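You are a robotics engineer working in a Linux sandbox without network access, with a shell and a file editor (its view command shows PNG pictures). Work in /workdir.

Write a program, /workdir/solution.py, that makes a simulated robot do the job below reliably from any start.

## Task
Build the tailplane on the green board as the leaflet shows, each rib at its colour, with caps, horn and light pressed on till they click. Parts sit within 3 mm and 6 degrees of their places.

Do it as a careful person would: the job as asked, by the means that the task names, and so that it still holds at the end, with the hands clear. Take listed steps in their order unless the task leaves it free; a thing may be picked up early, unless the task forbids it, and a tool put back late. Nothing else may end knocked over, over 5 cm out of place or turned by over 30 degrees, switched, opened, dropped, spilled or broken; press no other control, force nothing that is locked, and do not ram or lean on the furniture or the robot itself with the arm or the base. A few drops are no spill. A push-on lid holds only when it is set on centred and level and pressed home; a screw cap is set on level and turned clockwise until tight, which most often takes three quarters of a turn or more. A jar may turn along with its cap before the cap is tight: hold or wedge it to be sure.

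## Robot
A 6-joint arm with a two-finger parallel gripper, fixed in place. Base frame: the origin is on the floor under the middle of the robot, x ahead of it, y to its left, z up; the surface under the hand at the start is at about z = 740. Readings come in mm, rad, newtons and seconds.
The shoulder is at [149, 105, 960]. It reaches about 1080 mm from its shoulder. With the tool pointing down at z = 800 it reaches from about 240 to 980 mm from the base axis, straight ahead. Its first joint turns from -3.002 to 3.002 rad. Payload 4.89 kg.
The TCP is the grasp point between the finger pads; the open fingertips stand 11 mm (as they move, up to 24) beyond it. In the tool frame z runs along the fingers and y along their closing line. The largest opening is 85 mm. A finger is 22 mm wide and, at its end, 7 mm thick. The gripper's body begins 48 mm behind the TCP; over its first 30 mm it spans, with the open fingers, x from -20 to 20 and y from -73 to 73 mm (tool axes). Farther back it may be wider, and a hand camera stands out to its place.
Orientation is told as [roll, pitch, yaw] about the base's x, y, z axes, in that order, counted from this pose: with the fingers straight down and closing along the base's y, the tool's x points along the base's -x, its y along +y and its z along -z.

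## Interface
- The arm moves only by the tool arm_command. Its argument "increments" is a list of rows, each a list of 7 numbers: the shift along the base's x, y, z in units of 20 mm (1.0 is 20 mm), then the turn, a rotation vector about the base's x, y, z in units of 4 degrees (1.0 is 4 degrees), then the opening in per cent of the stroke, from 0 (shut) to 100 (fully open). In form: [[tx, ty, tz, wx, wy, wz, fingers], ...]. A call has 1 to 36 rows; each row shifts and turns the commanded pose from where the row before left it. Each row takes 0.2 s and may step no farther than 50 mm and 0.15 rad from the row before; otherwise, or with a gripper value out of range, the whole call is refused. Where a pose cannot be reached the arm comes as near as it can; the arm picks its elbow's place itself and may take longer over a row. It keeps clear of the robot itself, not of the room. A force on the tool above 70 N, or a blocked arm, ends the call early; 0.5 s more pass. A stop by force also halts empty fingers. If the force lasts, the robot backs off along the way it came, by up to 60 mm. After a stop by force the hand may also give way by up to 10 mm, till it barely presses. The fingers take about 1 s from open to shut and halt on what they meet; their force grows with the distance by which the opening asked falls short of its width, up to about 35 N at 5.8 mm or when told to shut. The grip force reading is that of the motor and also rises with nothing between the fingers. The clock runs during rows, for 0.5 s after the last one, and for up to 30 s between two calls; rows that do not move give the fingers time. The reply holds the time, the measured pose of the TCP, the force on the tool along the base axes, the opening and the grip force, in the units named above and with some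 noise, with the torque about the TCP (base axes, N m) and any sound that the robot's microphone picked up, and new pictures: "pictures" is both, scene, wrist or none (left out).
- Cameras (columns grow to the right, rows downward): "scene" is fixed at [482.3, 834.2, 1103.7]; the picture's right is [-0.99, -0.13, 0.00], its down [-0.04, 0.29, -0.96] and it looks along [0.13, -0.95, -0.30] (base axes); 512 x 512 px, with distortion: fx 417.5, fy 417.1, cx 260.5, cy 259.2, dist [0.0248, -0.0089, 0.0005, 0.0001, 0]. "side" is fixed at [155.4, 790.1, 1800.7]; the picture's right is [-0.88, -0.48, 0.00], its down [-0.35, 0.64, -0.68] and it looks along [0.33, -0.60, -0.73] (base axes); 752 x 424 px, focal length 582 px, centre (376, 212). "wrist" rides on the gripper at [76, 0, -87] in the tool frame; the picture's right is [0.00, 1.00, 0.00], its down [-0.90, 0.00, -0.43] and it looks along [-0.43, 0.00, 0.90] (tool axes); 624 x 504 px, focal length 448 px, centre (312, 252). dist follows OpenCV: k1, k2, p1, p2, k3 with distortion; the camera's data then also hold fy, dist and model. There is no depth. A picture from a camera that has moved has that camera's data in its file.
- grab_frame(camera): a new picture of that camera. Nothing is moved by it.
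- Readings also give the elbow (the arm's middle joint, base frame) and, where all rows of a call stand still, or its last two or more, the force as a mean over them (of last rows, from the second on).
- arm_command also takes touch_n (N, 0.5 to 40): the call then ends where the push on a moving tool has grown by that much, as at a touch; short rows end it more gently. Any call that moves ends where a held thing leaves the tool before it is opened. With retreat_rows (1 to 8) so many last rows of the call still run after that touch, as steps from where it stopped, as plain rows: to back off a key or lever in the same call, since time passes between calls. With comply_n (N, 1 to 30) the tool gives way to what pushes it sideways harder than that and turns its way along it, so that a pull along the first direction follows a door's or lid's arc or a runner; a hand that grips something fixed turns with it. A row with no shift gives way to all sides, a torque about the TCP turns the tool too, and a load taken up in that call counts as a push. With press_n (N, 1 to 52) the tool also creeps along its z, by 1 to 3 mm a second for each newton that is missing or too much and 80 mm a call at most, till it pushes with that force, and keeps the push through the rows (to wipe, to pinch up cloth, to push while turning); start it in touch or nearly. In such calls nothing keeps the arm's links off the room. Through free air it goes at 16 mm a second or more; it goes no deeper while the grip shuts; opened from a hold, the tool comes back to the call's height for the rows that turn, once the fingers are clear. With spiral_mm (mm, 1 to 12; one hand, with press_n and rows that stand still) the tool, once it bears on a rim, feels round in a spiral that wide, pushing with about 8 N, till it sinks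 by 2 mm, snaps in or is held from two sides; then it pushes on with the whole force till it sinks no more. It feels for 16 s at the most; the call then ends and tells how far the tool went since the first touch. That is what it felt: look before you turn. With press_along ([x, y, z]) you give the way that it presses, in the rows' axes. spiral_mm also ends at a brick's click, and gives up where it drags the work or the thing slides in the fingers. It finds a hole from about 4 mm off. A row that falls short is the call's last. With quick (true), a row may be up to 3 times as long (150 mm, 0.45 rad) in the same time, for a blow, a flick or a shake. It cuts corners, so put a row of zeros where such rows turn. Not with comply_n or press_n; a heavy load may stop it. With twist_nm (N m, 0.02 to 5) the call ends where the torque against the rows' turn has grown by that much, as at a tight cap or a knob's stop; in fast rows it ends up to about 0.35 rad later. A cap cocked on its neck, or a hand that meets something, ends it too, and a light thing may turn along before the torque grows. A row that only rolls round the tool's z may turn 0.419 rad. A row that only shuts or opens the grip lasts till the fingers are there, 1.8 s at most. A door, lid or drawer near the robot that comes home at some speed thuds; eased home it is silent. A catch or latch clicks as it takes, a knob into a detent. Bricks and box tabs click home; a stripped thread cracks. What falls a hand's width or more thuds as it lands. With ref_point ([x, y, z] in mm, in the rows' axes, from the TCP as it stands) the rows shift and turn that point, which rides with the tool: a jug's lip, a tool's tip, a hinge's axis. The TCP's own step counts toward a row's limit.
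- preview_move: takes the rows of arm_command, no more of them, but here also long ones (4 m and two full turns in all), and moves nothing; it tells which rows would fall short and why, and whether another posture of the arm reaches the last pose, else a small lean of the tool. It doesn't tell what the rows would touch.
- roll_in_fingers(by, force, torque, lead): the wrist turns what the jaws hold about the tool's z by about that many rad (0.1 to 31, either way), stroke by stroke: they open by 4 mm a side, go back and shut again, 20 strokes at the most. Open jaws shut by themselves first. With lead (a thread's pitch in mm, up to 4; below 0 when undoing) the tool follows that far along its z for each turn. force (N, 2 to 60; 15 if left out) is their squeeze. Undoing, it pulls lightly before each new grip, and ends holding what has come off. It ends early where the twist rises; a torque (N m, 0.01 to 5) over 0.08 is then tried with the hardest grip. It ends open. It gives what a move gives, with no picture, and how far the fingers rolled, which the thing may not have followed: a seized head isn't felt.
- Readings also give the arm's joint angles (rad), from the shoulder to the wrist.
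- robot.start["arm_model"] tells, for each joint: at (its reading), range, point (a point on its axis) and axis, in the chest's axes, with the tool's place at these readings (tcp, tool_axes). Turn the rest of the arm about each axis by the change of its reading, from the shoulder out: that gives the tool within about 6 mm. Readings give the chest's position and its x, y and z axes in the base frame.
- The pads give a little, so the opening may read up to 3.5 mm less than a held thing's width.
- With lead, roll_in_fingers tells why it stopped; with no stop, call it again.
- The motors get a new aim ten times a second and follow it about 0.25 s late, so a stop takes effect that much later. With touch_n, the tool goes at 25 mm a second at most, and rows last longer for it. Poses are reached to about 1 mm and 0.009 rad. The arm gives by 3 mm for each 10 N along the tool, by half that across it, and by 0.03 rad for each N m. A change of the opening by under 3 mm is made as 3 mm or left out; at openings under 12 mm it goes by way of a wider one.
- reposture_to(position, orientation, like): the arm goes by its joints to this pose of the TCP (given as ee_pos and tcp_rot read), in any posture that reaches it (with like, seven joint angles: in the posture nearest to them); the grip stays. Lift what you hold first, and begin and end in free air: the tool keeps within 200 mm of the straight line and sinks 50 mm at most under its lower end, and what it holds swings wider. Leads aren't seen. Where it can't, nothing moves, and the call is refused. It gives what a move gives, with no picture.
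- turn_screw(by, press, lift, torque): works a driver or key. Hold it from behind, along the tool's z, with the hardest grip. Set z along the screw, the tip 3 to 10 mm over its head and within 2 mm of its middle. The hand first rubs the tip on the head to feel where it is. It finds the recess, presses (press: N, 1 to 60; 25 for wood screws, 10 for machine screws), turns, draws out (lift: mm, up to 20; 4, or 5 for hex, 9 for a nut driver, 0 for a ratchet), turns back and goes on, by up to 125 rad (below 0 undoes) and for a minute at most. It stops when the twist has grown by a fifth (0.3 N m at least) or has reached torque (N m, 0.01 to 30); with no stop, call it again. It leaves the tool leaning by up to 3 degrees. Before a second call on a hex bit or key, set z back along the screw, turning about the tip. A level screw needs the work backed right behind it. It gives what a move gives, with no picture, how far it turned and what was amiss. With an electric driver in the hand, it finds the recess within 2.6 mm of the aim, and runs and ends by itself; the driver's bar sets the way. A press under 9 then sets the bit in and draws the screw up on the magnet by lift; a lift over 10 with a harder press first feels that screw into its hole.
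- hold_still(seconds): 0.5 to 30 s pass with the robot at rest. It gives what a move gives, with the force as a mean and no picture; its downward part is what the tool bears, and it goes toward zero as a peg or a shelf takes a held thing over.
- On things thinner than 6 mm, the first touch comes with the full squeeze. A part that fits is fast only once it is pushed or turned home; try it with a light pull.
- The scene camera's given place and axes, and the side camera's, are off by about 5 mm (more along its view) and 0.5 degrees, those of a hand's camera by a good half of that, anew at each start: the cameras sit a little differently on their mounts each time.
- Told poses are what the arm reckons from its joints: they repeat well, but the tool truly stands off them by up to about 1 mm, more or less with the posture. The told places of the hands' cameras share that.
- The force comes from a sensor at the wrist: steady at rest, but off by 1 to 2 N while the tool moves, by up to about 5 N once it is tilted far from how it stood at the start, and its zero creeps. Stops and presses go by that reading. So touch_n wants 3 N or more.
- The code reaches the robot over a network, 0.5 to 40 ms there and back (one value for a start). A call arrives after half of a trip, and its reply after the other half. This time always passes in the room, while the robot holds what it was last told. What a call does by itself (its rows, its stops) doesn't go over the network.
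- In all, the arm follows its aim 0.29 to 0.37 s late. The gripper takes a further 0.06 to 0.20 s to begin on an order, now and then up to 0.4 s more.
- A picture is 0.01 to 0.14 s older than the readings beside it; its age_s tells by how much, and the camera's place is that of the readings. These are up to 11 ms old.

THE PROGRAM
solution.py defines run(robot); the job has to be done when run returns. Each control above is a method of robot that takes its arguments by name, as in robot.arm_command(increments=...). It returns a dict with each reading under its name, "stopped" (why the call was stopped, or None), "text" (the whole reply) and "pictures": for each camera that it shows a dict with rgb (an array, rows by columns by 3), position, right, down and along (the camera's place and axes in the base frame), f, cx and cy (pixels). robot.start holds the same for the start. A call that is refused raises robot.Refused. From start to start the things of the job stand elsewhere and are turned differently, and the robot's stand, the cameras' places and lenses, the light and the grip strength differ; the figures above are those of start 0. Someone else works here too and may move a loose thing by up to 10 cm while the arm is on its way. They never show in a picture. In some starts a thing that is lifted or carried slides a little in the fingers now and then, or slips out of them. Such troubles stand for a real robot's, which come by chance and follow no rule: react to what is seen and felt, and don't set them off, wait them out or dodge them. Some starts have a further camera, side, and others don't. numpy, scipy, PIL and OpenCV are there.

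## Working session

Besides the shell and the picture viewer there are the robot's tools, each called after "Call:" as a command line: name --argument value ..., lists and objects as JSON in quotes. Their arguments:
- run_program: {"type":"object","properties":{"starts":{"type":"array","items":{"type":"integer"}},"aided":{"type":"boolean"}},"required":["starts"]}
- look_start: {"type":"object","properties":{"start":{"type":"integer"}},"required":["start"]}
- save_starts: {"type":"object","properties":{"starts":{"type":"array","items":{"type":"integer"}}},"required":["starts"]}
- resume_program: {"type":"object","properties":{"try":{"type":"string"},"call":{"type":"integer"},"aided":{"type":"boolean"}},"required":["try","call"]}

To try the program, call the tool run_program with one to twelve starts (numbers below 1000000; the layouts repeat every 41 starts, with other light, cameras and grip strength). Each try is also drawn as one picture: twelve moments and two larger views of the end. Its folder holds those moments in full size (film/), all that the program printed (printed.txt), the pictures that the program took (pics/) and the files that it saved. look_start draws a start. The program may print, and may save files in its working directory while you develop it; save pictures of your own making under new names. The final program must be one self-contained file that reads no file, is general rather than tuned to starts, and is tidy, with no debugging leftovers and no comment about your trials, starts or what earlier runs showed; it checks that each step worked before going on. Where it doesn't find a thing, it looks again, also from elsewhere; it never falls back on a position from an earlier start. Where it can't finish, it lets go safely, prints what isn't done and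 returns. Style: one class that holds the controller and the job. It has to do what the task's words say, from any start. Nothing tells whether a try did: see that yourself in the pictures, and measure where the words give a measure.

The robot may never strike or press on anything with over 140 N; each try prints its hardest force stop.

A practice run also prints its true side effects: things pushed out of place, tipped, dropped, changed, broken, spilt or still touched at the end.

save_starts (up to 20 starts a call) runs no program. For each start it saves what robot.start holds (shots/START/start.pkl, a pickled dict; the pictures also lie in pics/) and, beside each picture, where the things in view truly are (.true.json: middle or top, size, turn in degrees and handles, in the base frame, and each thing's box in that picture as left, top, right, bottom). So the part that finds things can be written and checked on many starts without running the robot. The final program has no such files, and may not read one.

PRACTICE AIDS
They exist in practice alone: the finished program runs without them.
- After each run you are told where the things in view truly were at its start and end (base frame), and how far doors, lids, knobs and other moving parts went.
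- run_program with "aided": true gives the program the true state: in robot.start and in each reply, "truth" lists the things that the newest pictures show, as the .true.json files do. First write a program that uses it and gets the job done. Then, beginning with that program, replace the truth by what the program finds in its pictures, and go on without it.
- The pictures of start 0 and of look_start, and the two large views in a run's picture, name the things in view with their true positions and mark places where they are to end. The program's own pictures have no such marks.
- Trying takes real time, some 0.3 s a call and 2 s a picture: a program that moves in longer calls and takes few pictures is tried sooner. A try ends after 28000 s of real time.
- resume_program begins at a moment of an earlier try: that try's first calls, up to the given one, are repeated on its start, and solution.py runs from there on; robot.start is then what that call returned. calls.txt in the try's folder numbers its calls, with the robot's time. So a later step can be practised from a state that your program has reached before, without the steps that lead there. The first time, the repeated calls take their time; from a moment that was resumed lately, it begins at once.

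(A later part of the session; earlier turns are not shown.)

```bash
cd /workdir && cat src/e_parts.py src/f_find.py
```

```text
# ---------------------------------------------------------------- the parts

@dataclass(eq=False)
class Thing:
    name: str
    shape: Shape
    pose: np.ndarray = None


@dataclass
class Grip:
    """Two opposite faces of a part, across one of its axes.

    face gives their ranges along the two other axes, the lower axis first; best is where the pads
    should lie along the first of these.
    """
    axis: int
    span: tuple
    face: tuple
    best: float = 0.0
    cost: float = 0.0


@dataclass(eq=False)
class Part(Thing):
    """A part with its seat, and with what it takes to get it there.

    entry is how high above its seat it first meets anything, and drop from how high it may be let
    slide home; homes are its poses in holders; turns leave it unchanged; crown is where it is
    pressed; carrier is the part that it is pressed on to.
    """
    step: int = 0
    seat: np.ndarray = None
    grips: tuple = ()
    entry: float = 0.0
    drop: float = 0.0
    homes: tuple = ()
    turns: tuple = (0,)
    crown: tuple = None
    carrier: "Part" = None
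    placed: bool = False

    def rests(self):
        """The different poses in which it can lie on the bench, upright first."""
        rests = []
        for axis, degrees in ((X, 0), (X, 90), (X, -90), (X, 180), (Y, 90), (Y, -90)):
            rest = resting(self.shape, turn(axis, degrees))
            heights = np.percentile(apply(rest, self.shape.skin)[:, 2] - BENCH_Z, [20, 40, 60, 80, 100])
            alike = any(np.abs(heights - h).max() < 0.6 and (len(self.turns) > 1 or rest[2, :3] @ r[2, :3] > 0.9)
                        for r, h in rests)
            if heights[-1] < 53 and not alike:
                rests.append((rest, heights))
        return [rest for rest, _ in rests]


def resting(shape, rot):
    """The pose in which a shape comes to rest on the bench when it is laid down turned by rot."""
    centre = shape.skin.mean(0)
    planes = ConvexHull(shape.corners).equations
    planes = planes[planes[:, :3] @ rot.T[:, 2] < -0.9]
    normal = planes[np.argmax(planes @ np.r_[centre, 1]), :3]
    rot = Rotation.align_vectors([-Z], [rot @ normal])[0].as_matrix() @ rot
    return pose(Z * (BENCH_Z - (shape.corners @ rot[2]).min()), rot=rot)


def make_parts():
    """The parts in the order of the leaflet's steps."""
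    both_ways, any_way = (0, 180), tuple(range(0, 360, 15))
    stands = [pose((0, y, RACK_Z)) for y in STAND_Y]
    rack = [pose((x, RACK_Y, RACK_Z), 90) for x in RACK_X]
    parts = [Part(name, spar_shape(material, y < 0), step=2, seat=pose((0, y, 0)), entry=14, homes=stands,
                  grips=[Grip(1, (-4.5, 4.5), ((-80, 80), (0, 28)))], turns=both_ways, crown=(0, 0, 28))
             for name, material, y in (("main spar", "wood", SPAR_Y), ("hinge spar", "brown", -SPAR_Y))]

    def crosspiece(name, shape, step, x, grips, **more):
        return Part(name, shape, step=step, seat=pose((x, 0, 6), 90), entry=22, grips=grips,
                    crown=(0, 0, 34), **more)

    rib_grips = [Grip(1, (-3, 3), ((-28, 28), (0, 34)), 8)]
    parts += [crosspiece(f"{colour} rib", rib_shape(nose, colour), 3, x, rib_grips, homes=rack)
              for x, nose, colour in zip(RIB_X, RIB_NOSE, RIB_COLOURS)]
    root = crosspiece("root block", block_shape(111).done(), 4, -BLOCK_X,
                      [Grip(1, (-10, 10), ((-42, 70), (0, 34)), 20)], drop=9)
    tip = crosspiece("tip block", tip_shape(), 4, BLOCK_X, [Grip(1, (-40.7, 10), ((-16, 24), (0, 30)), 4)], drop=11)
    bracket_grips = [Grip(1, (-9, 9), ((-21, 11), (0, 18)), -14), Grip(0, (-21, 11), ((-9, 9), (6, 17)), cost=1)]
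    brackets = [Part(f"{end} bracket", bracket_shape(), step=5, seat=pose((x, -SPAR_Y, 10), 90), entry=18,
                     grips=bracket_grips, drop=5, crown=(-9, 0, 18))
                for end, x in (("root", -HINGE_X), ("tip", HINGE_X))]
    elevator = Part("elevator", elevator_shape(), step=6, seat=pose((0, HINGE_Y, 16)), entry=22,
                    grips=[Grip(1, (-25.4, 23), ((-35, 35), (0, 12)))], crown=(0, 0, 12))
    parts += [root, tip, *brackets, elevator]
    parts += [Part(bracket.name.replace("bracket", "cap"), dome_shape(7.9, 15.5, 6, "black"), step=7,
                   seat=pose((bracket.seat[0, 3], HINGE_Y, 28)), entry=10, turns=any_way, carrier=bracket,
                   grips=[Grip(1, (-7.9, 7.9), ((-2, 2), (0, 10)))], crown=(0, 0, 15.5)) for bracket in brackets]
    stringer = Shape().box((-140, 140), (-5, 5), (0, 10), "wood").done()
    parts += [Part(f"{side} stringer", stringer, step=8, seat=pose((0, y, 30)), entry=10, turns=both_ways,
                   grips=[Grip(1, (-5, 5), ((-120, 120), (0, 10)))], crown=(0, 0, 10))
              for side, y in (("front", SPAR_Y), ("rear", -SPAR_Y))]
    rod = Shape().lathe([(6, -139), (6, 139)], "orange", (0, 6), axis=0).done()
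    slope = heading((RIB_X[-1] - RIB_X[0], RIB_NOSE[-1] - RIB_NOSE[0]))
    parts.append(Part("leading edge rod", rod, step=9, seat=pose((0, np.mean(RIB_NOSE), 14), slope), entry=16,
                      turns=both_ways, homes=[pose((*CRADLE, RACK_Z), 90)], crown=(0, 0, 12),
                      grips=[Grip(1, (-6, 6), ((-120, 120), (3, 9)))]))
    parts.append(Part("light", dome_shape(8.8, 19, 6, "green"), step=10, seat=tip.seat @ pose((*LAMP_PIN, 30)),
                      entry=10, turns=any_way, carrier=tip, crown=(0, 0, 19),
                      grips=[Grip(1, (-8.8, 8.8), ((-2, 2), (0, 13)))]))
    horn_grips = [Grip(1, (-3, 3), ((-8, 8), (4, 30))), Grip(0, (-11.9, 11.9), ((-8.8, 8.8), (0, 3.7)), cost=6)]
    parts.append(Part("horn", horn_shape(), step=10, seat=elevator.seat @ pose((*SOCKET, 12), 90), entry=9.5,
                      turns=both_ways, homes=[pose(HOLDER, 90)], carrier=elevator, crown=(0, 0, 30.5),
                      grips=horn_grips))
    return parts


# ---------------------------------------------------------------- finding things

def grey_gains(colours):
    """Gains that make the nearly grey ones among some colours grey."""
    colours = np.vstack([colours[np.linalg.norm(tones(colours)[:, 1:], axis=1) < 0.25], [[128] * 3]]) + 1.0
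    return 1 / np.median(colours / colours.mean(1, keepdims=True), axis=0)


def bench_colours(view):
    x, y, _ = np.moveaxis(view.ground(BENCH_Z), -1, 0)
    return view.rgb[(np.abs(x) < 450) & (y > -245) & (y < 170) & ((np.abs(x) > 220) | (y < -125)) & ~view.hand]


def spot_board(views, shoulder):
    """The likeliest pose of the board within the arm's reach, and how much of it looks green."""
    cell = 6.0
    xs, ys = (at + np.arange(-1200, 1201, cell) for at in shoulder[:2])
    total, weights = 0, 1e-9
    for view in views:
        green = ramp(-view.tones[..., 1], 0.08, 0.16) * ramp(view.tones[..., 2], -0.3, -0.15)
        flat, weight = view.flatten(np.float32(green), xs, ys, 0.0)
        total, weights = total + flat * (weight > 0), weights + (weight > 0)
    evidence = np.float32(total / weights - 0.3 * (weights > 0.5))
    within = np.abs(np.hypot(xs - shoulder[0], ys[:, None] - shoulder[1]) - 700) < 300
    best = (-np.inf, None)
    for yaw in range(0, 180, 3):
        stamp = np.zeros((91, 91), np.uint8)
        corners = np.array(oblong((-205, 205), (-117, 117))) @ turn(Z, yaw)[:2, :2].T / cell + 45
        cv2.fillPoly(stamp, [np.round(corners * 16).astype(np.int32)], 1, shift=4)
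        ring = cv2.dilate(stamp, np.ones((7, 7))) - stamp
        score = within * cv2.filter2D(evidence, -1, np.float32(stamp - 1.0 * ring) / stamp.sum(),
                                      borderType=cv2.BORDER_CONSTANT)
        row, col = np.unravel_index(score.argmax(), score.shape)
        if score[row, col] > best[0]:
            best = score[row, col], pose((xs[col], ys[row], 0), yaw)
    score, found = best
    if apply(inv(found), shoulder)[1] > 0:
        found = found @ pose(yaw=180)
    return found, score / 0.7


def stamp(shape, place, size, cell):
    """The materials of a shape as seen from straight above, round the origin."""
    image = np.full((size, size), BENCH, np.uint8)
    faces = [(apply(place, corners), material) for corners, normal, material in shape.faces
             if normal @ place[2, :3] > 0.05]
    for corners, material in sorted(faces, key=lambda face: face[0][:, 2].max()):
        outline = np.round((corners[:, :2] / cell + size // 2) * 16).astype(np.int32)
        cv2.fillPoly(image, [outline], material, shift=4)
    return image


def guesses(shape, rest, period, scenes, window, count):
    """The poses within a window of the bench in which a resting shape best covers its colours."""
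    cell = 2.0
    xs, ys = (np.arange(*limits, cell) for limits in window)
    rest = shifted(rest, -apply(rest, shape.middle) * (1, 1, 0))
    skin = apply(rest, shape.skin)
    radius = np.hypot(*skin[:, :2].T).max()
    size = 2 * int(radius / cell) + 11
    shares = np.bincount(stamp(shape, rest, size, cell).ravel(), minlength=len(MATERIALS))
    shares[BENCH] = 0
    evidence = {}
    for material in np.flatnonzero(shares > 0.1 * shares.sum()):
        flats = [view.flatten(view.likeness(MATERIALS[material]) * (canvas.material <= BOARD), xs, ys,
                              min(np.percentile(skin[:, 2], 70), skin[:, 2].min() + 30))
                 for view, canvas in scenes]
        evidence[material] = sum(f * w for f, w in flats) / (sum(w for _, w in flats) + 1e-3)
    best, best_yaw = np.zeros((2, len(ys), len(xs)), np.float32)
    for yaw in np.arange(0, period, 3 if radius > 100 else 6 if radius > 30 else 15):
        image = stamp(shape, pose(yaw=yaw) @ rest, size, cell)
        body = np.uint8(image != BENCH)
        ring = cv2.dilate(body, np.ones((9, 9))) - cv2.dilate(body, np.ones((3, 3)))
        score = sum(cv2.filter2D(seen, -1, np.float32((image == m) / body.sum() - 0.7 * ring / ring.sum()),
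                                 borderType=cv2.BORDER_CONSTANT) for m, seen in evidence.items())
        best_yaw[score > best] = yaw
        best = np.maximum(best, score)
    found, floor = [], max(0.1, 0.5 * best.max())
    while len(found) < count and best.max() > floor:
        row, col = np.unravel_index(best.argmax(), best.shape)
        found.append(pose((xs[col], ys[row], 0), best_yaw[row, col]) @ rest)
        cv2.circle(best, (int(col), int(row)), int(np.clip(0.2 * radius, 12, 40) / cell), 0, -1)
    return found


@dataclass
class Sighting:
    """A pose of a shape with the shares of its edges and colours that the pictures bear out."""
    pose: np.ndarray
    support: float = 0.0
    colour: float = 0.0

    @property
    def merit(self):
        return self.support * np.sqrt(self.colour)


def colour_share(outlines):
    """How well the worst matched of a shape's main materials shows where it should."""
    seen = {}
    for outline in outlines:
        canvas, view = outline.canvas, outline.view
        own = (canvas.owner == SELF) & ~view.hand
        for material in set(np.unique(canvas.material[own])) - {STEEL, HOLE}:
            inner = cv2.erode(np.uint8(own & (canvas.material == material)), np.ones((2, 2))) > 0
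            seen.setdefault(material, []).append(view.likeness(MATERIALS[material])[inner])
    seen = [np.concatenate(values) for values in seen.values()]
    return min([min(1.0, values.mean() / 0.6) for values in seen if len(values) > 20], default=0.0)


def sight(shape, guess, scenes, shift, spin, sigma=(5, 5, 0.3, 0.1, 0.1, 5), most=4):
    """Refines a guess, within a shift and a spin about the vertical, in the views that show it best."""
    marks = apply(guess, shape.points[::max(1, len(shape.points) // 60)])
    worth = np.array([sample(np.float32(~view.hand), view.project(marks)[None])[0]
                      / np.linalg.norm(view.camera[:3, 3] - marks, axis=1) for view, _ in scenes])
    chosen = []
    while len(chosen) < most and worth.max() > 1e-4:
        chosen.append(worth.sum(1).argmax())
        worth[:, worth[chosen[-1]] > 0] *= 0.3
        worth[chosen[-1]] = 0
    scenes = [scenes[i] for i in chosen]
    if not scenes:
        return Sighting(guess)
    long_side = guess[:3, 0] if abs(guess[2, 0]) < 0.7 else guess[:3, 2]
    pivot = pose(apply(guess, shape.middle), heading(long_side))
    local = inv(pivot) @ guess
    search = {key: size for key, size in ((0, shift), (1, shift), (5, spin)) if size}
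    match = align(shape, scenes, lambda x, view: inv(view.camera) @ pivot @ twist(x) @ local, sigma, search)
    return Sighting(pivot @ twist(match.x) @ local, match.support, colour_share(match.outlines))


def search(part, rests, scenes, window=(BENCH_X, BENCH_Y)):
    """The best sighting of a part that lies in one of some resting poses."""
    length = np.linalg.norm(part.shape.high - part.shape.low)
    sightings = []
    for rest in rests:
        period = 360 / len(part.turns) if rest[2, 2] > 0.9 else 360
        for guess in guesses(part.shape, rest, period, scenes, window, 3):
            pivot = pose(apply(guess, part.shape.middle))
            flips = (0, 180) if period == 360 else (0,)
            sightings += [sight(part.shape, pivot @ pose(yaw=flip) @ inv(pivot) @ guess, scenes,
                                5 + 0.03 * length, 0 if period < 90 else 3 + 300 / length) for flip in flips]
    return max(sightings, key=lambda s: s.merit, default=Sighting(None))


def spot_leaflet(shape, scenes):
    """The leaflet behind the board, found by the white margin along its lower edge."""
    margin = Shape().box((-210, 210), (-4, 4), (0, 1), "white").done()
    found = guesses(margin, pose(Z * BENCH_Z), 180, scenes, (BENCH_X, (125, BENCH_Y[1])), 2)
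    found = [g @ pose(yaw=0 if g[0, 0] > 0 else 180) @ pose(-7 * Y) for g in found]
    return max((sight(shape, g, scenes, 14, 3, most=5) for g in found),
               key=lambda s: s.support, default=Sighting(None))
```

```bash
cd /workdir && cat src/g_builder.py dev/e5.py dev/lib.py dev/tp.py dev/t8.py
```

```text
# ---------------------------------------------------------------- the job

SURFACE_Z = 740.0
CRUISE_Z = 80.0


class Trouble(Exception):
    """A step did not work out."""


class TailplaneBuilder:
    """Drives the arm and keeps track of the bench.  All poses in here are in the jig frame."""

    def __init__(self, robot):
        self.robot = robot
        self.jig = pose((0, 0, SURFACE_Z - BENCH_Z))
        self.read(robot.start)
        self.aim, self.opening = self.tool, FULL_OPENING
        self.mount = inv(self.jig @ self.tool) @ View(robot.start["pictures"]["wrist"]).told
        self.mount_error, self.gains = np.eye(4), np.ones(3)
        self.board = Thing("board", board_shape(), np.eye(4))
        self.holders = Thing("holders", holders_shape(), np.eye(4))
        self.room = Thing("room", room_shape())
        self.leaflet = Thing("leaflet", leaflet_shape())
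        self.parts = make_parts()
        self.held = self.in_hand = None

    # ------------------------------------------------------------ moving

    def read(self, reply):
        self.reply = reply
        measured = pose(reply["ee_pos"], rot=Rotation.from_euler("xyz", reply["tcp_rot"]).as_matrix() @ DOWN)
        self.tool = inv(self.jig) @ measured

    @property
    def shoulder(self):
        arm = self.robot.start
        return apply(inv(self.jig), np.add(arm["chest position"], arm["arm_model"]["point"][0]))

    def follow(self, path, step=40.0, **guards):
        """Moves the aim through some poses; returns why the arm stopped on the way, or None."""
        poses = [self.aim]
        for goal in path:
            start = poses[-1]
            change = difference(start, goal)
            count = int(max(np.linalg.norm(change[:3]) / step, np.linalg.norm(change[3:]) / 7.5)) + 1
            poses += [moved(start, change * (i + 1) / count) for i in range(count)]
        for first in range(0, len(poses) - 1, 36):
            chunk = poses[first:first + 37]
            changes = [difference(self.jig @ a, self.jig @ b) for a, b in zip(chunk, chunk[1:])]
            rows = [[*c[:3] / 20, *c[3:] / 4, self.opening / FULL_OPENING * 100] for c in changes]
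            self.read(self.robot.arm_command(increments=np.array(rows).tolist(), **guards))
            self.aim = chunk[-1]
            if self.reply["stopped"]:
                self.aim = nearest_on(chunk, self.tool)
                return self.reply["stopped"]
        return None

    def settle(self, goal, reach=0.0):
        """Goes to a pose in free air and trims the aim till points that far off are near their places."""
        for _ in range(3):
            stopped = self.follow([goal, goal])
            error = difference(goal, self.tool)
            if stopped or (np.abs(error[:3]).max() < 0.65
                           and np.abs(error[3:]).max() < max(0.3, np.degrees(0.6 / (reach + 35)))):
                return stopped
            self.aim = moved(self.aim, error * np.where(np.abs(error) > [1.2] * 3 + [0.6] * 3, 1, 0.6))
        return None

    def obstacles(self, *without):
        things = [self.board, self.holders, self.room, self.leaflet, *self.parts]
        return np.vstack([apply(t.pose, t.shape.skin) for t in things
                          if t.pose is not None and t not in without])

    def is_free(self, tool, points):
        """Whether arm, hand and what it holds keep well away from some points in this pose."""
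        posture = Posture(tool, self.shoulder)
        if not posture.reachable or arm_gap(posture, points) < 0 or hand_gap(tool, self.opening, points) < 8:
            return False
        if self.held is None:
            return True
        local, shape = apply(inv(tool @ self.in_hand), points), self.held.shape
        return not np.any(np.all((local > shape.low - 10) & (local < shape.high + 10), axis=1))

    def raised(self, tool, height=CRUISE_Z):
        """The pose lifted till neither the hand nor what it holds reaches below a height."""
        corners = hand_corners(min(self.opening, 11))
        if self.held is not None:
            corners = np.vstack([corners, apply(self.in_hand, self.held.shape.corners)])
        return shifted(tool, Z * max(0, height - apply(tool, corners)[:, 2].min()))

    def route(self, goal):
        """A way up, across and down that keeps clear of the tall things."""
        points = self.obstacles(self.held)
        points = points[points[:, 2] > CRUISE_Z - 12]

        def drawn_in(tool, by):
            return shifted(tool, -by * unit((tool[:3, 3] - self.shoulder) * (1, 1, 0)))

        for higher, nearer in ((0, 0), (0, 60), (60, 0), (60, 60), (0, 140), (140, 60), (140, 140), (260, 140)):
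            ends = [self.raised(t) for t in (self.aim, goal)]
            ways = [self.raised(drawn_in(t, nearer), CRUISE_Z + higher) for t in ends]
            stops = [ends[0], *ways, ends[1]] if higher or nearer else ends
            path = [t for a, b in zip(stops, stops[1:]) for t in sweep(a, b, self.shoulder)]
            if all(self.is_free(t, points) for t in path[:-1]):
                return ends[:1] + path + [goal]
        raise Trouble("there is no free way")

    def travel(self, goal):
        stopped = self.follow(self.route(goal) + [goal])
        if stopped:
            raise Trouble(f"the arm was stopped on its way ({stopped})")

    # ------------------------------------------------------------ seeing

    def take_view(self):
        view = View(self.robot.grab_frame(camera="wrist")["pictures"]["wrist"])
        view.camera = inv(self.jig) @ view.told @ self.mount_error
        view.balance(self.gains)
        fingers = Canvas(view).draw(finger_shape(round(self.reply["width"])), inv(self.mount), HAND)
        view.hand = cv2.dilate(np.uint8(fingers.owner == HAND), np.ones((7, 7))) > 0
        return view

    def look_at(self, target, distance, swing=0.0, tilt=0.0):
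        """A view of a point from about that distance, with the tool swung and tilted outward."""
        points = self.obstacles(self.held)
        outward = heading(np.asarray(target) - self.shoulder)
        for farther, tilted, swung in itertools.product((0, 70, 150), (0, 12, -12, 24), (0, 30, -30, 60)):
            rot = turn(Z, outward + swing + swung) @ turn(Y, -tilt - tilted) @ DOWN
            tool = pose(target - rot @ apply(self.mount, Z * (distance + farther)), rot=rot)
            if self.is_free(tool, points) and self.raised(tool)[2, 3] < tool[2, 3] + 1:
                self.travel(tool)
                return self.take_view()
        raise Trouble("there is no place to look from")

    def move_jig(self, by, views=()):
        """Moves the jig frame, while the arm and the given views stay where they are."""
        self.jig = self.jig @ by
        self.tool, self.aim = inv(by) @ self.tool, inv(by) @ self.aim
        for view in views:
            view.camera = inv(self.jig) @ view.told @ self.mount_error

    def find_board(self):
        """Puts the jig frame roughly on the green board."""
        views = [View(picture) for picture in self.robot.start["pictures"].values()]
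        for view in views:
            view.balance(grey_gains(view.rgb.reshape(-1, 3)))
        self.move_jig(np.eye(4), views)
        outward = heading(self.tool[:3, 3] - self.shoulder)
        guess, _ = spot_board(views, self.shoulder)
        targets = [guess[:3, 3]] + [self.shoulder * (1, 1, 0) + 720 * turn(Z, outward + side)[:, 0]
                                    for side in (0, -35, 35, -70, 70)]
        for target in targets:
            self.follow([self.raised(self.aim, 310)])
            views = [self.look_at(target, 490)]
            found, share = spot_board(views, self.shoulder)
            if share > 0.2 and np.linalg.norm(found[:3, 3] - target) > 60:
                views.append(self.look_at(found[:3, 3], 490))
                found, share = spot_board(views, self.shoulder)
            if share > 0.5:
                self.move_jig(found, views)
                self.gains = grey_gains(np.vstack([bench_colours(view) for view in views]))
                match = align(self.board.shape, [(v, Canvas(v)) for v in views],
                              lambda x, view: inv(view.camera) @ twist(x), (10, 10, 2, 0.1, 0.1, 3),
                              {0: 15, 1: 15, 5: 4})
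                self.move_jig(twist(match.x * (1, 1, 1, 0, 0, 1)), views)
                self.room.pose = np.eye(4)
                return views
        raise Trouble("the green board is nowhere to be seen")

    def calibrate(self, views):
        """Fits the jig frame and the wrist camera's mounting to views of the board."""
        sigma = (3, 3, 2, 0.01, 0.01, 1, 3, 3, 3, 0.4, 0.4, 0.4)
        for view in views:
            view.balance(self.gains)
        scenes = []
        for view in views:
            seen = align(self.board.shape, [(view, Canvas(view))], lambda x, v: inv(v.camera) @ twist(x),
                         (4, 4, 2, 0.3, 0.3, 1), {0: 9, 1: 9, 5: 1.5})
            scenes.append((view, inv(view.camera) @ twist(seen.x)))
        marks = self.board.shape.points[::40]

        def place(x, view):
            return inv(view.camera @ twist(x[6:])) @ twist(x[:6])

        def misses(x):
            errors = [(v.pixels(apply(place(x, v), marks)) - v.pixels(apply(seen, marks))).ravel()
                      for v, seen in scenes]
            return np.r_[np.concatenate(errors) / 5, x / sigma]

        start = least_squares(misses, np.zeros(12), loss="soft_l1", f_scale=0.5).x
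        match = align(self.board.shape, [(v, Canvas(v)) for v in views], place, sigma, start=start, rounds=5)
        self.mount_error = self.mount_error @ twist(match.x[6:])
        self.move_jig(twist(match.x[:6] * (1, 1, 1, 0, 0, 1)), views)
        return match

    def survey(self):
        """Views of the whole bench."""
        spots = [(x, -130) for x in (-370, -120, 130, 370)] + [(540, -20)]
        spots += [(x, 110) for x in (390, 130, -130, -370)]
        return [self.look_at(np.array([x, y, BENCH_Z]), 400, tilt=-12) for x, y in spots]


    def scenes(self, views, *without):
        """The views, each with a depth picture of all that is known to stand on the bench."""
        things = [t for t in (self.board, self.holders, self.leaflet, *self.parts)
                  if t.pose is not None and t is not self.held and t not in without]
        scenes = [(view, Canvas(view)) for view in views]
        for (view, canvas), (owner, thing) in itertools.product(scenes, enumerate(things)):
            canvas.draw(thing.shape, inv(view.camera) @ thing.pose, owner)
        return scenes

    def locate(self, part, views, window=(BENCH_X, BENCH_Y)):
        """Looks for a part in some views: in its holders, then upright on the bench, then lying."""
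        scenes = self.scenes(views, part)
        taken = [p.pose[:3, 3] for p in self.parts if p is not part and p.pose is not None]
        homes = [h for h in part.homes if all(np.linalg.norm(h[:3, 3] - t) > 8 for t in taken)]
        best = max((sight(part.shape, home, scenes, 3, 1.5) for home in homes),
                   key=lambda s: s.merit, default=Sighting(None))
        for rests in (part.rests[:1], part.rests[1:]):
            if best.merit > 0.6:
                break
            found = search(part, rests, scenes, window)
            if found.merit > 1.15 * best.merit:
                best = found
        part.pose = best.pose if best.merit > 0.35 else None
        return best

def run(robot):
    import pickle, time
    np.set_printoptions(precision=2,suppress=True,linewidth=150)
    b=TailplaneBuilder(robot); t0=time.process_time()
    views=b.find_board(); print('board',untwist(b.jig),b.gains,len(views),time.process_time()-t0)
    for target,d,sw,tl in (((0,0,0),330,0,-25),((-60,0,0),260,75,0),((60,0,0),260,-75,0),((0,0,0),250,0,15)):
        views.append(b.look_at(np.array(target,float),d,sw,tl))
    m=b.calibrate(views); print('cal',m.x,m.spread,m.support,untwist(b.jig),time.process_time()-t0)
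    for v in views:
        q=align(b.board.shape,[(v,Canvas(v))],lambda x,v:inv(v.camera)@twist(x),(2,2,2,.01,.01,1)); print(q.x,q.support)
    views+=b.survey(); print(time.process_time()-t0,b.reply['time'])
    for v in views: v.tones=None; v._slopes={}
    pickle.dump(dict(jig=b.jig,gains=b.gains,mount=b.mount,err=b.mount_error,views=[v.__dict__ for v in views]),open('views.pkl','wb'))
import glob,pickle,time
exec(''.join(open(f).read() for f in sorted(glob.glob('/workdir/src/*.py'))))
def overlay(view,items,zoom=2,crop=True,gain=1.3,pad=25):
    im=np.clip(255*(view.rgb[...,::-1]/255.)**(1/gain),0,255).astype(np.uint8)
    im=cv2.resize(im,None,fx=zoom,fy=zoom,interpolation=cv2.INTER_CUBIC); allp=[]
    for o in items:
        for p,d in zip(o.pixels,o.distinct):
            q=(p+0.5)*zoom-0.5; allp.append(q)
            cv2.circle(im,tuple(np.round(q*16).astype(int).tolist()),12,(255,0,255) if d else (255,128,0),-1,cv2.LINE_AA,4)
    if crop and allp:
        a=np.maximum(np.min(allp,0)-pad,0).astype(int); b=(np.max(allp,0)+pad).astype(int); im=im[a[1]:b[1],a[0]:b[0]]
    return im[::-1,::-1].copy()
def sheet(ims,width=1800,name='/tmp/m.png'):
    rows=[[]]
    for i in ims:
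        if rows[-1] and sum(j.shape[1]+3 for j in rows[-1])+i.shape[1]>width: rows.append([])
        rows[-1].append(i)
    R=[]
    for r in rows:
        h=max(i.shape[0] for i in r); R.append(np.hstack([np.pad(i,((0,h-i.shape[0]+3),(0,3),(0,0))) for i in r]))
    w=max(r.shape[1] for r in R)
    cv2.imwrite(name,np.vstack([np.pad(r,((0,0),(0,w-r.shape[1]),(0,0))) for r in R]))
np.set_printoptions(precision=2,suppress=True,linewidth=150)
def load(path):
    d=pickle.load(open(path,'rb')); vs=[]
    for q in d['views']:
        v=View.__new__(View); v.__dict__.update(q); v.balance(d['gains']); vs.append(v)
    d['views']=vs; return d
def small(v,f=0.6):
    im=v.rgb[...,::-1].copy(); im[v.hand]//=2
    return cv2.resize(im,None,fx=f,fy=f,interpolation=cv2.INTER_AREA)[::-1,::-1]
from lib import *
from truth import things,frame
def truth_poses(s,parts,J=None):
    f=frame(s); J=pose((f[0],f[1],752),f[2]) if J is None else J
    T=things(s); out={}
    for p in parts:
        key=p.name.replace('root bracket','hinge bracket').replace('tip bracket','hinge bracket').replace('front ','').replace('rear ','')
        c=[t for t in T if t['name']==key]
        if not c: continue
        t=c[min(len(c)-1,int(p.name in('tip bracket','rear stringer')))]
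        yaw=t['yaw']+(90 if any(k in key for k in('rib','block','bracket')) else 0)
        R=pose((0,0,0),yaw); m=apply(R,p.shape.middle)
        z=744 if t['foot_top_z'][0]>742 else 740
        out[p.name]=inv(J)@pose((t['centre'][0]-m[0],t['centre'][1]-m[1],z),yaw)
    return out
if __name__=='__main__':
    parts=make_parts(); B=board_shape(); H=holders_shape(); stats={}
    for s in (0,1,8):
        d=load(f'/workdir/runs/008_start{s}/views.pkl'); tp=truth_poses(s,parts,d['jig']); st={}
        lv=np.median(np.vstack([bench_colours(v) for v in d['views'][:1]])); print('level',lv,[int(np.median(bench_colours(v))) for v in d['views'] if len(bench_colours(v))>500])
        for v in d['views']:
            c=Canvas(v).draw(B,inv(v.camera),0).draw(H,inv(v.camera),0)
            for p in parts:
                if p.name in tp: c.draw(p.shape,inv(v.camera)@tp[p.name],1)
            for i,m in enumerate(MATERIALS):
                k=cv2.erode(np.uint8((c.material==i)&(c.owner>=(0 if m=='board' else 1))&~v.hand),np.ones((3,3)))>0
                if k.any(): st.setdefault(m,[]).append(v.tones[k]-(np.log(lv+12),0,0))
        for m,a in st.items():
            a=np.vstack(a); pc=lambda x:np.percentile(x,[5,25,50,75,95])
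            print(s,'%-7s'%m,pc(a[:,0]),pc(np.degrees(np.arctan2(a[:,2],a[:,1]))%360).round(),pc(np.hypot(a[:,1],a[:,2])))
from tp import *
import sys
class Fake:
    def __init__(s,k): s.start=pickle.load(open(f'/workdir/shots/{k}/start.pkl','rb'))
def builder(s,d=None):
    b=TailplaneBuilder(Fake(s)); f=frame(s); b.move_jig(inv(b.jig)@(d['jig'] if d else pose((f[0],f[1],752),f[2]))); b.room.pose=np.eye(4); return b
if __name__=='__main__':
  for s in (0,1,8):
    d=load(f'/workdir/runs/008_start{s}/views.pkl'); vs=d['views']; b=builder(s,d); tp=truth_poses(s,b.parts,d['jig'])
    t0=time.time(); L=spot_leaflet(b.leaflet.shape,b.scenes(vs)); b.leaflet.pose=L.pose; print('leaflet',untwist(L.pose),L.support,time.time()-t0)
    for p in b.parts:
        t0=time.time(); r=b.locate(p,vs)
        e='' if p.name not in tp or r.pose is None else min((untwist(inv(tp[q]@pose(yaw=a))@r.pose) for a in p.turns for q in tp if q.split()[-1]==p.name.split()[-1]),key=lambda e:e@e).round(1)
        print('%-17s sup %.2f col %.2f %.1fs'%(p.name,r.support,r.colour,time.time()-t0),e if len(e) else untwist(r.pose).round(1))
```

View /workdir/start0/pics/000_side.png

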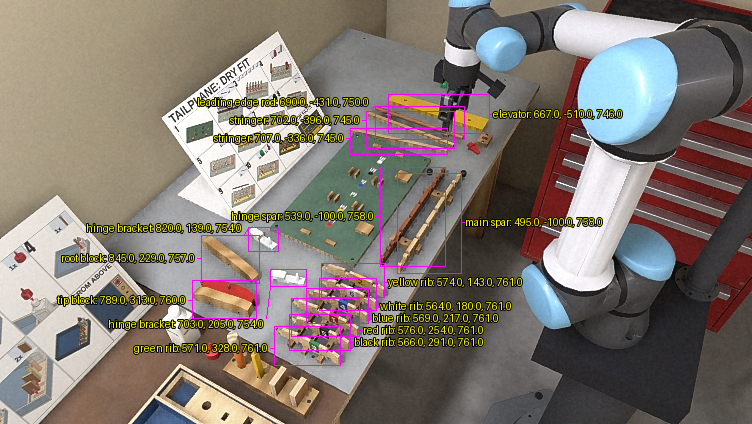

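```bash
cd /workdir && cat dev/truth.py && ls runs/008_start0 runs/008_start0/pics runs/005_start0 runs/005_start0/pics && cat runs/008_start0/calls.txt | head -20 && cat runs/008_start0/printed.txt && cat runs/007_start0/printed.txt | cut -c1-400 | head -40
```

```text
import json,glob,pickle,numpy as np
def things(s):
    seen={}
    for f in sorted(glob.glob(f'/workdir/shots/{s}/pics/*.true.json')):
        for t in json.load(open(f))['things']:
            seen[(t['name'],tuple(t['centre']))]=t
    return list(seen.values())
def frame(s):
    """bench frame: origin board centre, u along span (root->tip), v chordwise (away from robot)"""
    T=things(s)
    off={'hinge spar':(0,-166),'main spar':(0,-210),'red rib':(-354,-129),'green rib':(-428,-134),'white rib':(-280,-141)}
    c=[]
    for t in T:
        if t['name'] in off:
            a=np.radians(t['yaw']); u=np.array([np.cos(a),np.sin(a)]); v=np.array([-u[1],u[0]])
            o=off[t['name']]
            c.append([*(np.array(t['centre'][:2])-u*o[0]-v*o[1]),t['yaw']])
    return np.median(c,0)
if __name__=='__main__':
  for s in range(28):
    f=frame(s); a=np.radians(f[2]); u=np.array([np.cos(a),np.sin(a)]); v=np.array([-u[1],u[0]])
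    p=pickle.load(open(f'/workdir/shots/{s}/start.pkl','rb'))
    print('==',s,f.round(),p['ee_pos'],p['tcp_rot'],list(p['pictures']),p['joint angles'])
    o=[]
    for t in things(s):
        d=np.array(t['centre'][:2])-f[:2]
        o.append('%s(%d,%d,%d;%d%s)'%(t['name'][:7],d@u,d@v,t['centre'][2],(t['yaw']-f[2]+180)%360-180,' T%d'%t['tilt'] if t['tilt'] else ''))
    print(' '.join(x for x in o if not any(x.startswith(k) for k in ['red rib(-35','yellow (-24','green r(-42','blue ri(-31','black r(-39','white r(-28','white r(-27']) or not x.endswith(';0)')))
runs/005_start0:
calls.txt
film
film.png
pics
printed.txt
shots.pkl
solution.py

runs/005_start0/pics:
000_scene.json
000_scene.png
000_side.json
000_side.png
000_wrist.json
000_wrist.png
008_wrist.json
008_wrist.png
017_wrist.json
017_wrist.png
027_wrist.json
027_wrist.png
037_wrist.json
037_wrist.png
044_wrist.json
044_wrist.png
052_wrist.json
052_wrist.png
060_wrist.json
060_wrist.png
068_wrist.json
068_wrist.png
075_wrist.json
075_wrist.png
081_wrist.json
081_wrist.png
086_wrist.json
086_wrist.png
088_wrist.json
088_wrist.png
090_wrist.json
090_wrist.png
097_wrist.json
097_wrist.png
103_wrist.json
103_wrist.png
105_wrist.json
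105_wrist.png
110_wrist.json
110_wrist.png
116_wrist.json
116_wrist.png
121_wrist.json
121_wrist.png
125_wrist.json
125_wrist.png
128_wrist.json
128_wrist.png
133_wrist.json
133_wrist.png
140_wrist.json
140_wrist.png
145_wrist.json
145_wrist.png
150_wrist.json
150_wrist.png
156_wrist.json
156_wrist.png
160_wrist.json
160_wrist.png
165_wrist.json
165_wrist.png
169_wrist.json
169_wrist.png
174_wrist.json
174_wrist.png
179_wrist.json
179_wrist.png
185_wrist.json
185_wrist.png
189_wrist.json
189_wrist.png
195_wrist.json
195_wrist.png
201_wrist.json
201_wrist.png
205_wrist.json
205_wrist.png
211_wrist.json
211_wrist.png
215_wrist.json
215_wrist.png
220_wrist.json
220_wrist.png
224_wrist.json
224_wrist.png
228_wrist.json
228_wrist.png

runs/008_start0:
calls.txt
film
film.png
pics
printed.txt
solution.py
views.pkl

runs/008_start0/pics:
000_scene.json
000_scene.png
000_side.json
000_side.png
000_wrist.json
000_wrist.png
003_wrist.json
003_wrist.png
006_wrist.json
006_wrist.png
008_wrist.json
008_wrist.png
011_wrist.json
011_wrist.png
013_wrist.json
013_wrist.png
016_wrist.json
016_wrist.png
018_wrist.json
018_wrist.png
021_wrist.json
021_wrist.png
023_wrist.json
023_wrist.png
025_wrist.json
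025_wrist.png
028_wrist.json
028_wrist.png
030_wrist.json
030_wrist.png
033_wrist.json
033_wrist.png
035_wrist.json
035_wrist.png
1 2.1 s arm_command
2 4.8 s arm_command
3 4.8 s grab_frame
4 8.1 s arm_command
5 8.1 s grab_frame
6 12.2 s arm_command
7 12.2 s grab_frame
8 18.9 s arm_command
9 18.9 s grab_frame
10 23.0 s arm_command
11 23.0 s grab_frame
12 27.9 s arm_command
13 28.0 s grab_frame
14 30.6 s arm_command
15 30.6 s grab_frame
16 33.3 s arm_command
17 33.3 s grab_frame
18 36.0 s arm_command
19 36.0 s grab_frame
20 38.3 s arm_command
board [704.53 -98.08 750.12   0.     0.   -89.9 ] [0.99 1.   1.01] 1 1.274618325
cal [ 1.7   0.56  1.81  0.    0.   -0.03  0.52 -0.01 -1.13 -0.18 -0.23  0.  ] [0.05 0.03 0.1  0.01 0.01 0.05 0.1  0.13 0.11 0.02 0.02 0.05] 0.9072130321284857 [705.1  -99.78 751.93   0.     0.   -89.93] 2.607403705
[ 0.09  0.08  0.08  0.   -0.   -0.01] 0.9400805959690134
[-0.14 -0.11 -0.25 -0.    0.    0.05] 0.8458958813933964
[ 0.    0.03  0.2   0.   -0.   -0.04] 0.9037850258466485
[-0.06  0.05  0.12  0.    0.    0.03] 0.8552484542253828
[ 0.13  0.   -0.05 -0.    0.   -0.02] 0.9592522265616498
3.1519423289999997 49.0
x
[639.7  -20.7  800.3    0.11   0.11  -0.  ]
[639.7  -20.7  800.3    0.11   0.11  -0.  ]
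[640.8  -20.6  800.1    0.11   0.11  -0.  ]
[640.8  -20.7  800.2    0.11   0.11  -0.  ]
[640.8  -20.7  800.2    0.11   0.11  -0.  ]
[640.8  -20.7  800.2    0.11   0.11  -0.  ]
[640.8  -20.7  800.2    0.11   0.11  -0.  ]
[641.8  -20.3  800.2    0.11   0.11  -0.  ]
[641.8  -20.3  800.3    0.11   0.11  -0.  ]
[641.8  -20.3  800.3    0.11   0.11  -0.  ]
[641.8  -20.3  800.3    0.11   0.11  -0.  ]
[641.8  -20.3  800.3    0.11   0.11  -0.  ]
y
[641.8  -20.3  800.3    0.11   0.11  -0.  ]
[641.8  -20.3  800.3    0.11   0.11  -0.  ]
[641.8  -20.3  800.3    0.11   0.11  -0.  ]
[642.3  -19.2  800.3    0.11   0.11  -0.  ]
[642.3  -19.2  800.3    0.11   0.11  -0.  ]
[642.3  -19.2  800.3    0.11   0.11  -0.  ]
[642.3  -19.2  800.3    0.11   0.11  -0.  ]
[642.3  -19.2  800.3    0.11   0.11  -0.  ]
[642.3  -19.2  800.3    0.11   0.11  -0.  ]
[642.3  -18.4  800.3    0.11   0.11  -0.  ]
yaw
[642.3  -18.4  800.3    0.11   0.11  -0.  ]
[642.3  -18.4  800.3    0.11   0.11  -0.  ]
[642.3  -18.4  800.3    0.11   0.11  -0.  ]
[642.3  -18.4  800.3    0.11   0.12   0.52]
[642.3  -18.4  800.2    0.11   0.12   0.52]
[642.3  -18.4  800.3    0.11   0.12   0.52]
[642.3  -18.4  800.3    0.11   0.12   0.52]
[642.3  -18.4  800.3    0.11   0.12   0.52]
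[642.3  -18.5  800.3    0.11   0.12   0.97]
[642.3  -18.4  800.3    0.11   0.12   0.97]
[642.3  -18.4  800.3    0.11   0.12   0.97]
[642.3  -18.4  800.3    0.11   0.12   0.97]
pitch
[642.3  -18.4  800.3    0.11   0.12   0.97]
[642.3  -18.4  800.3    0.11   0.12   0.97]
```

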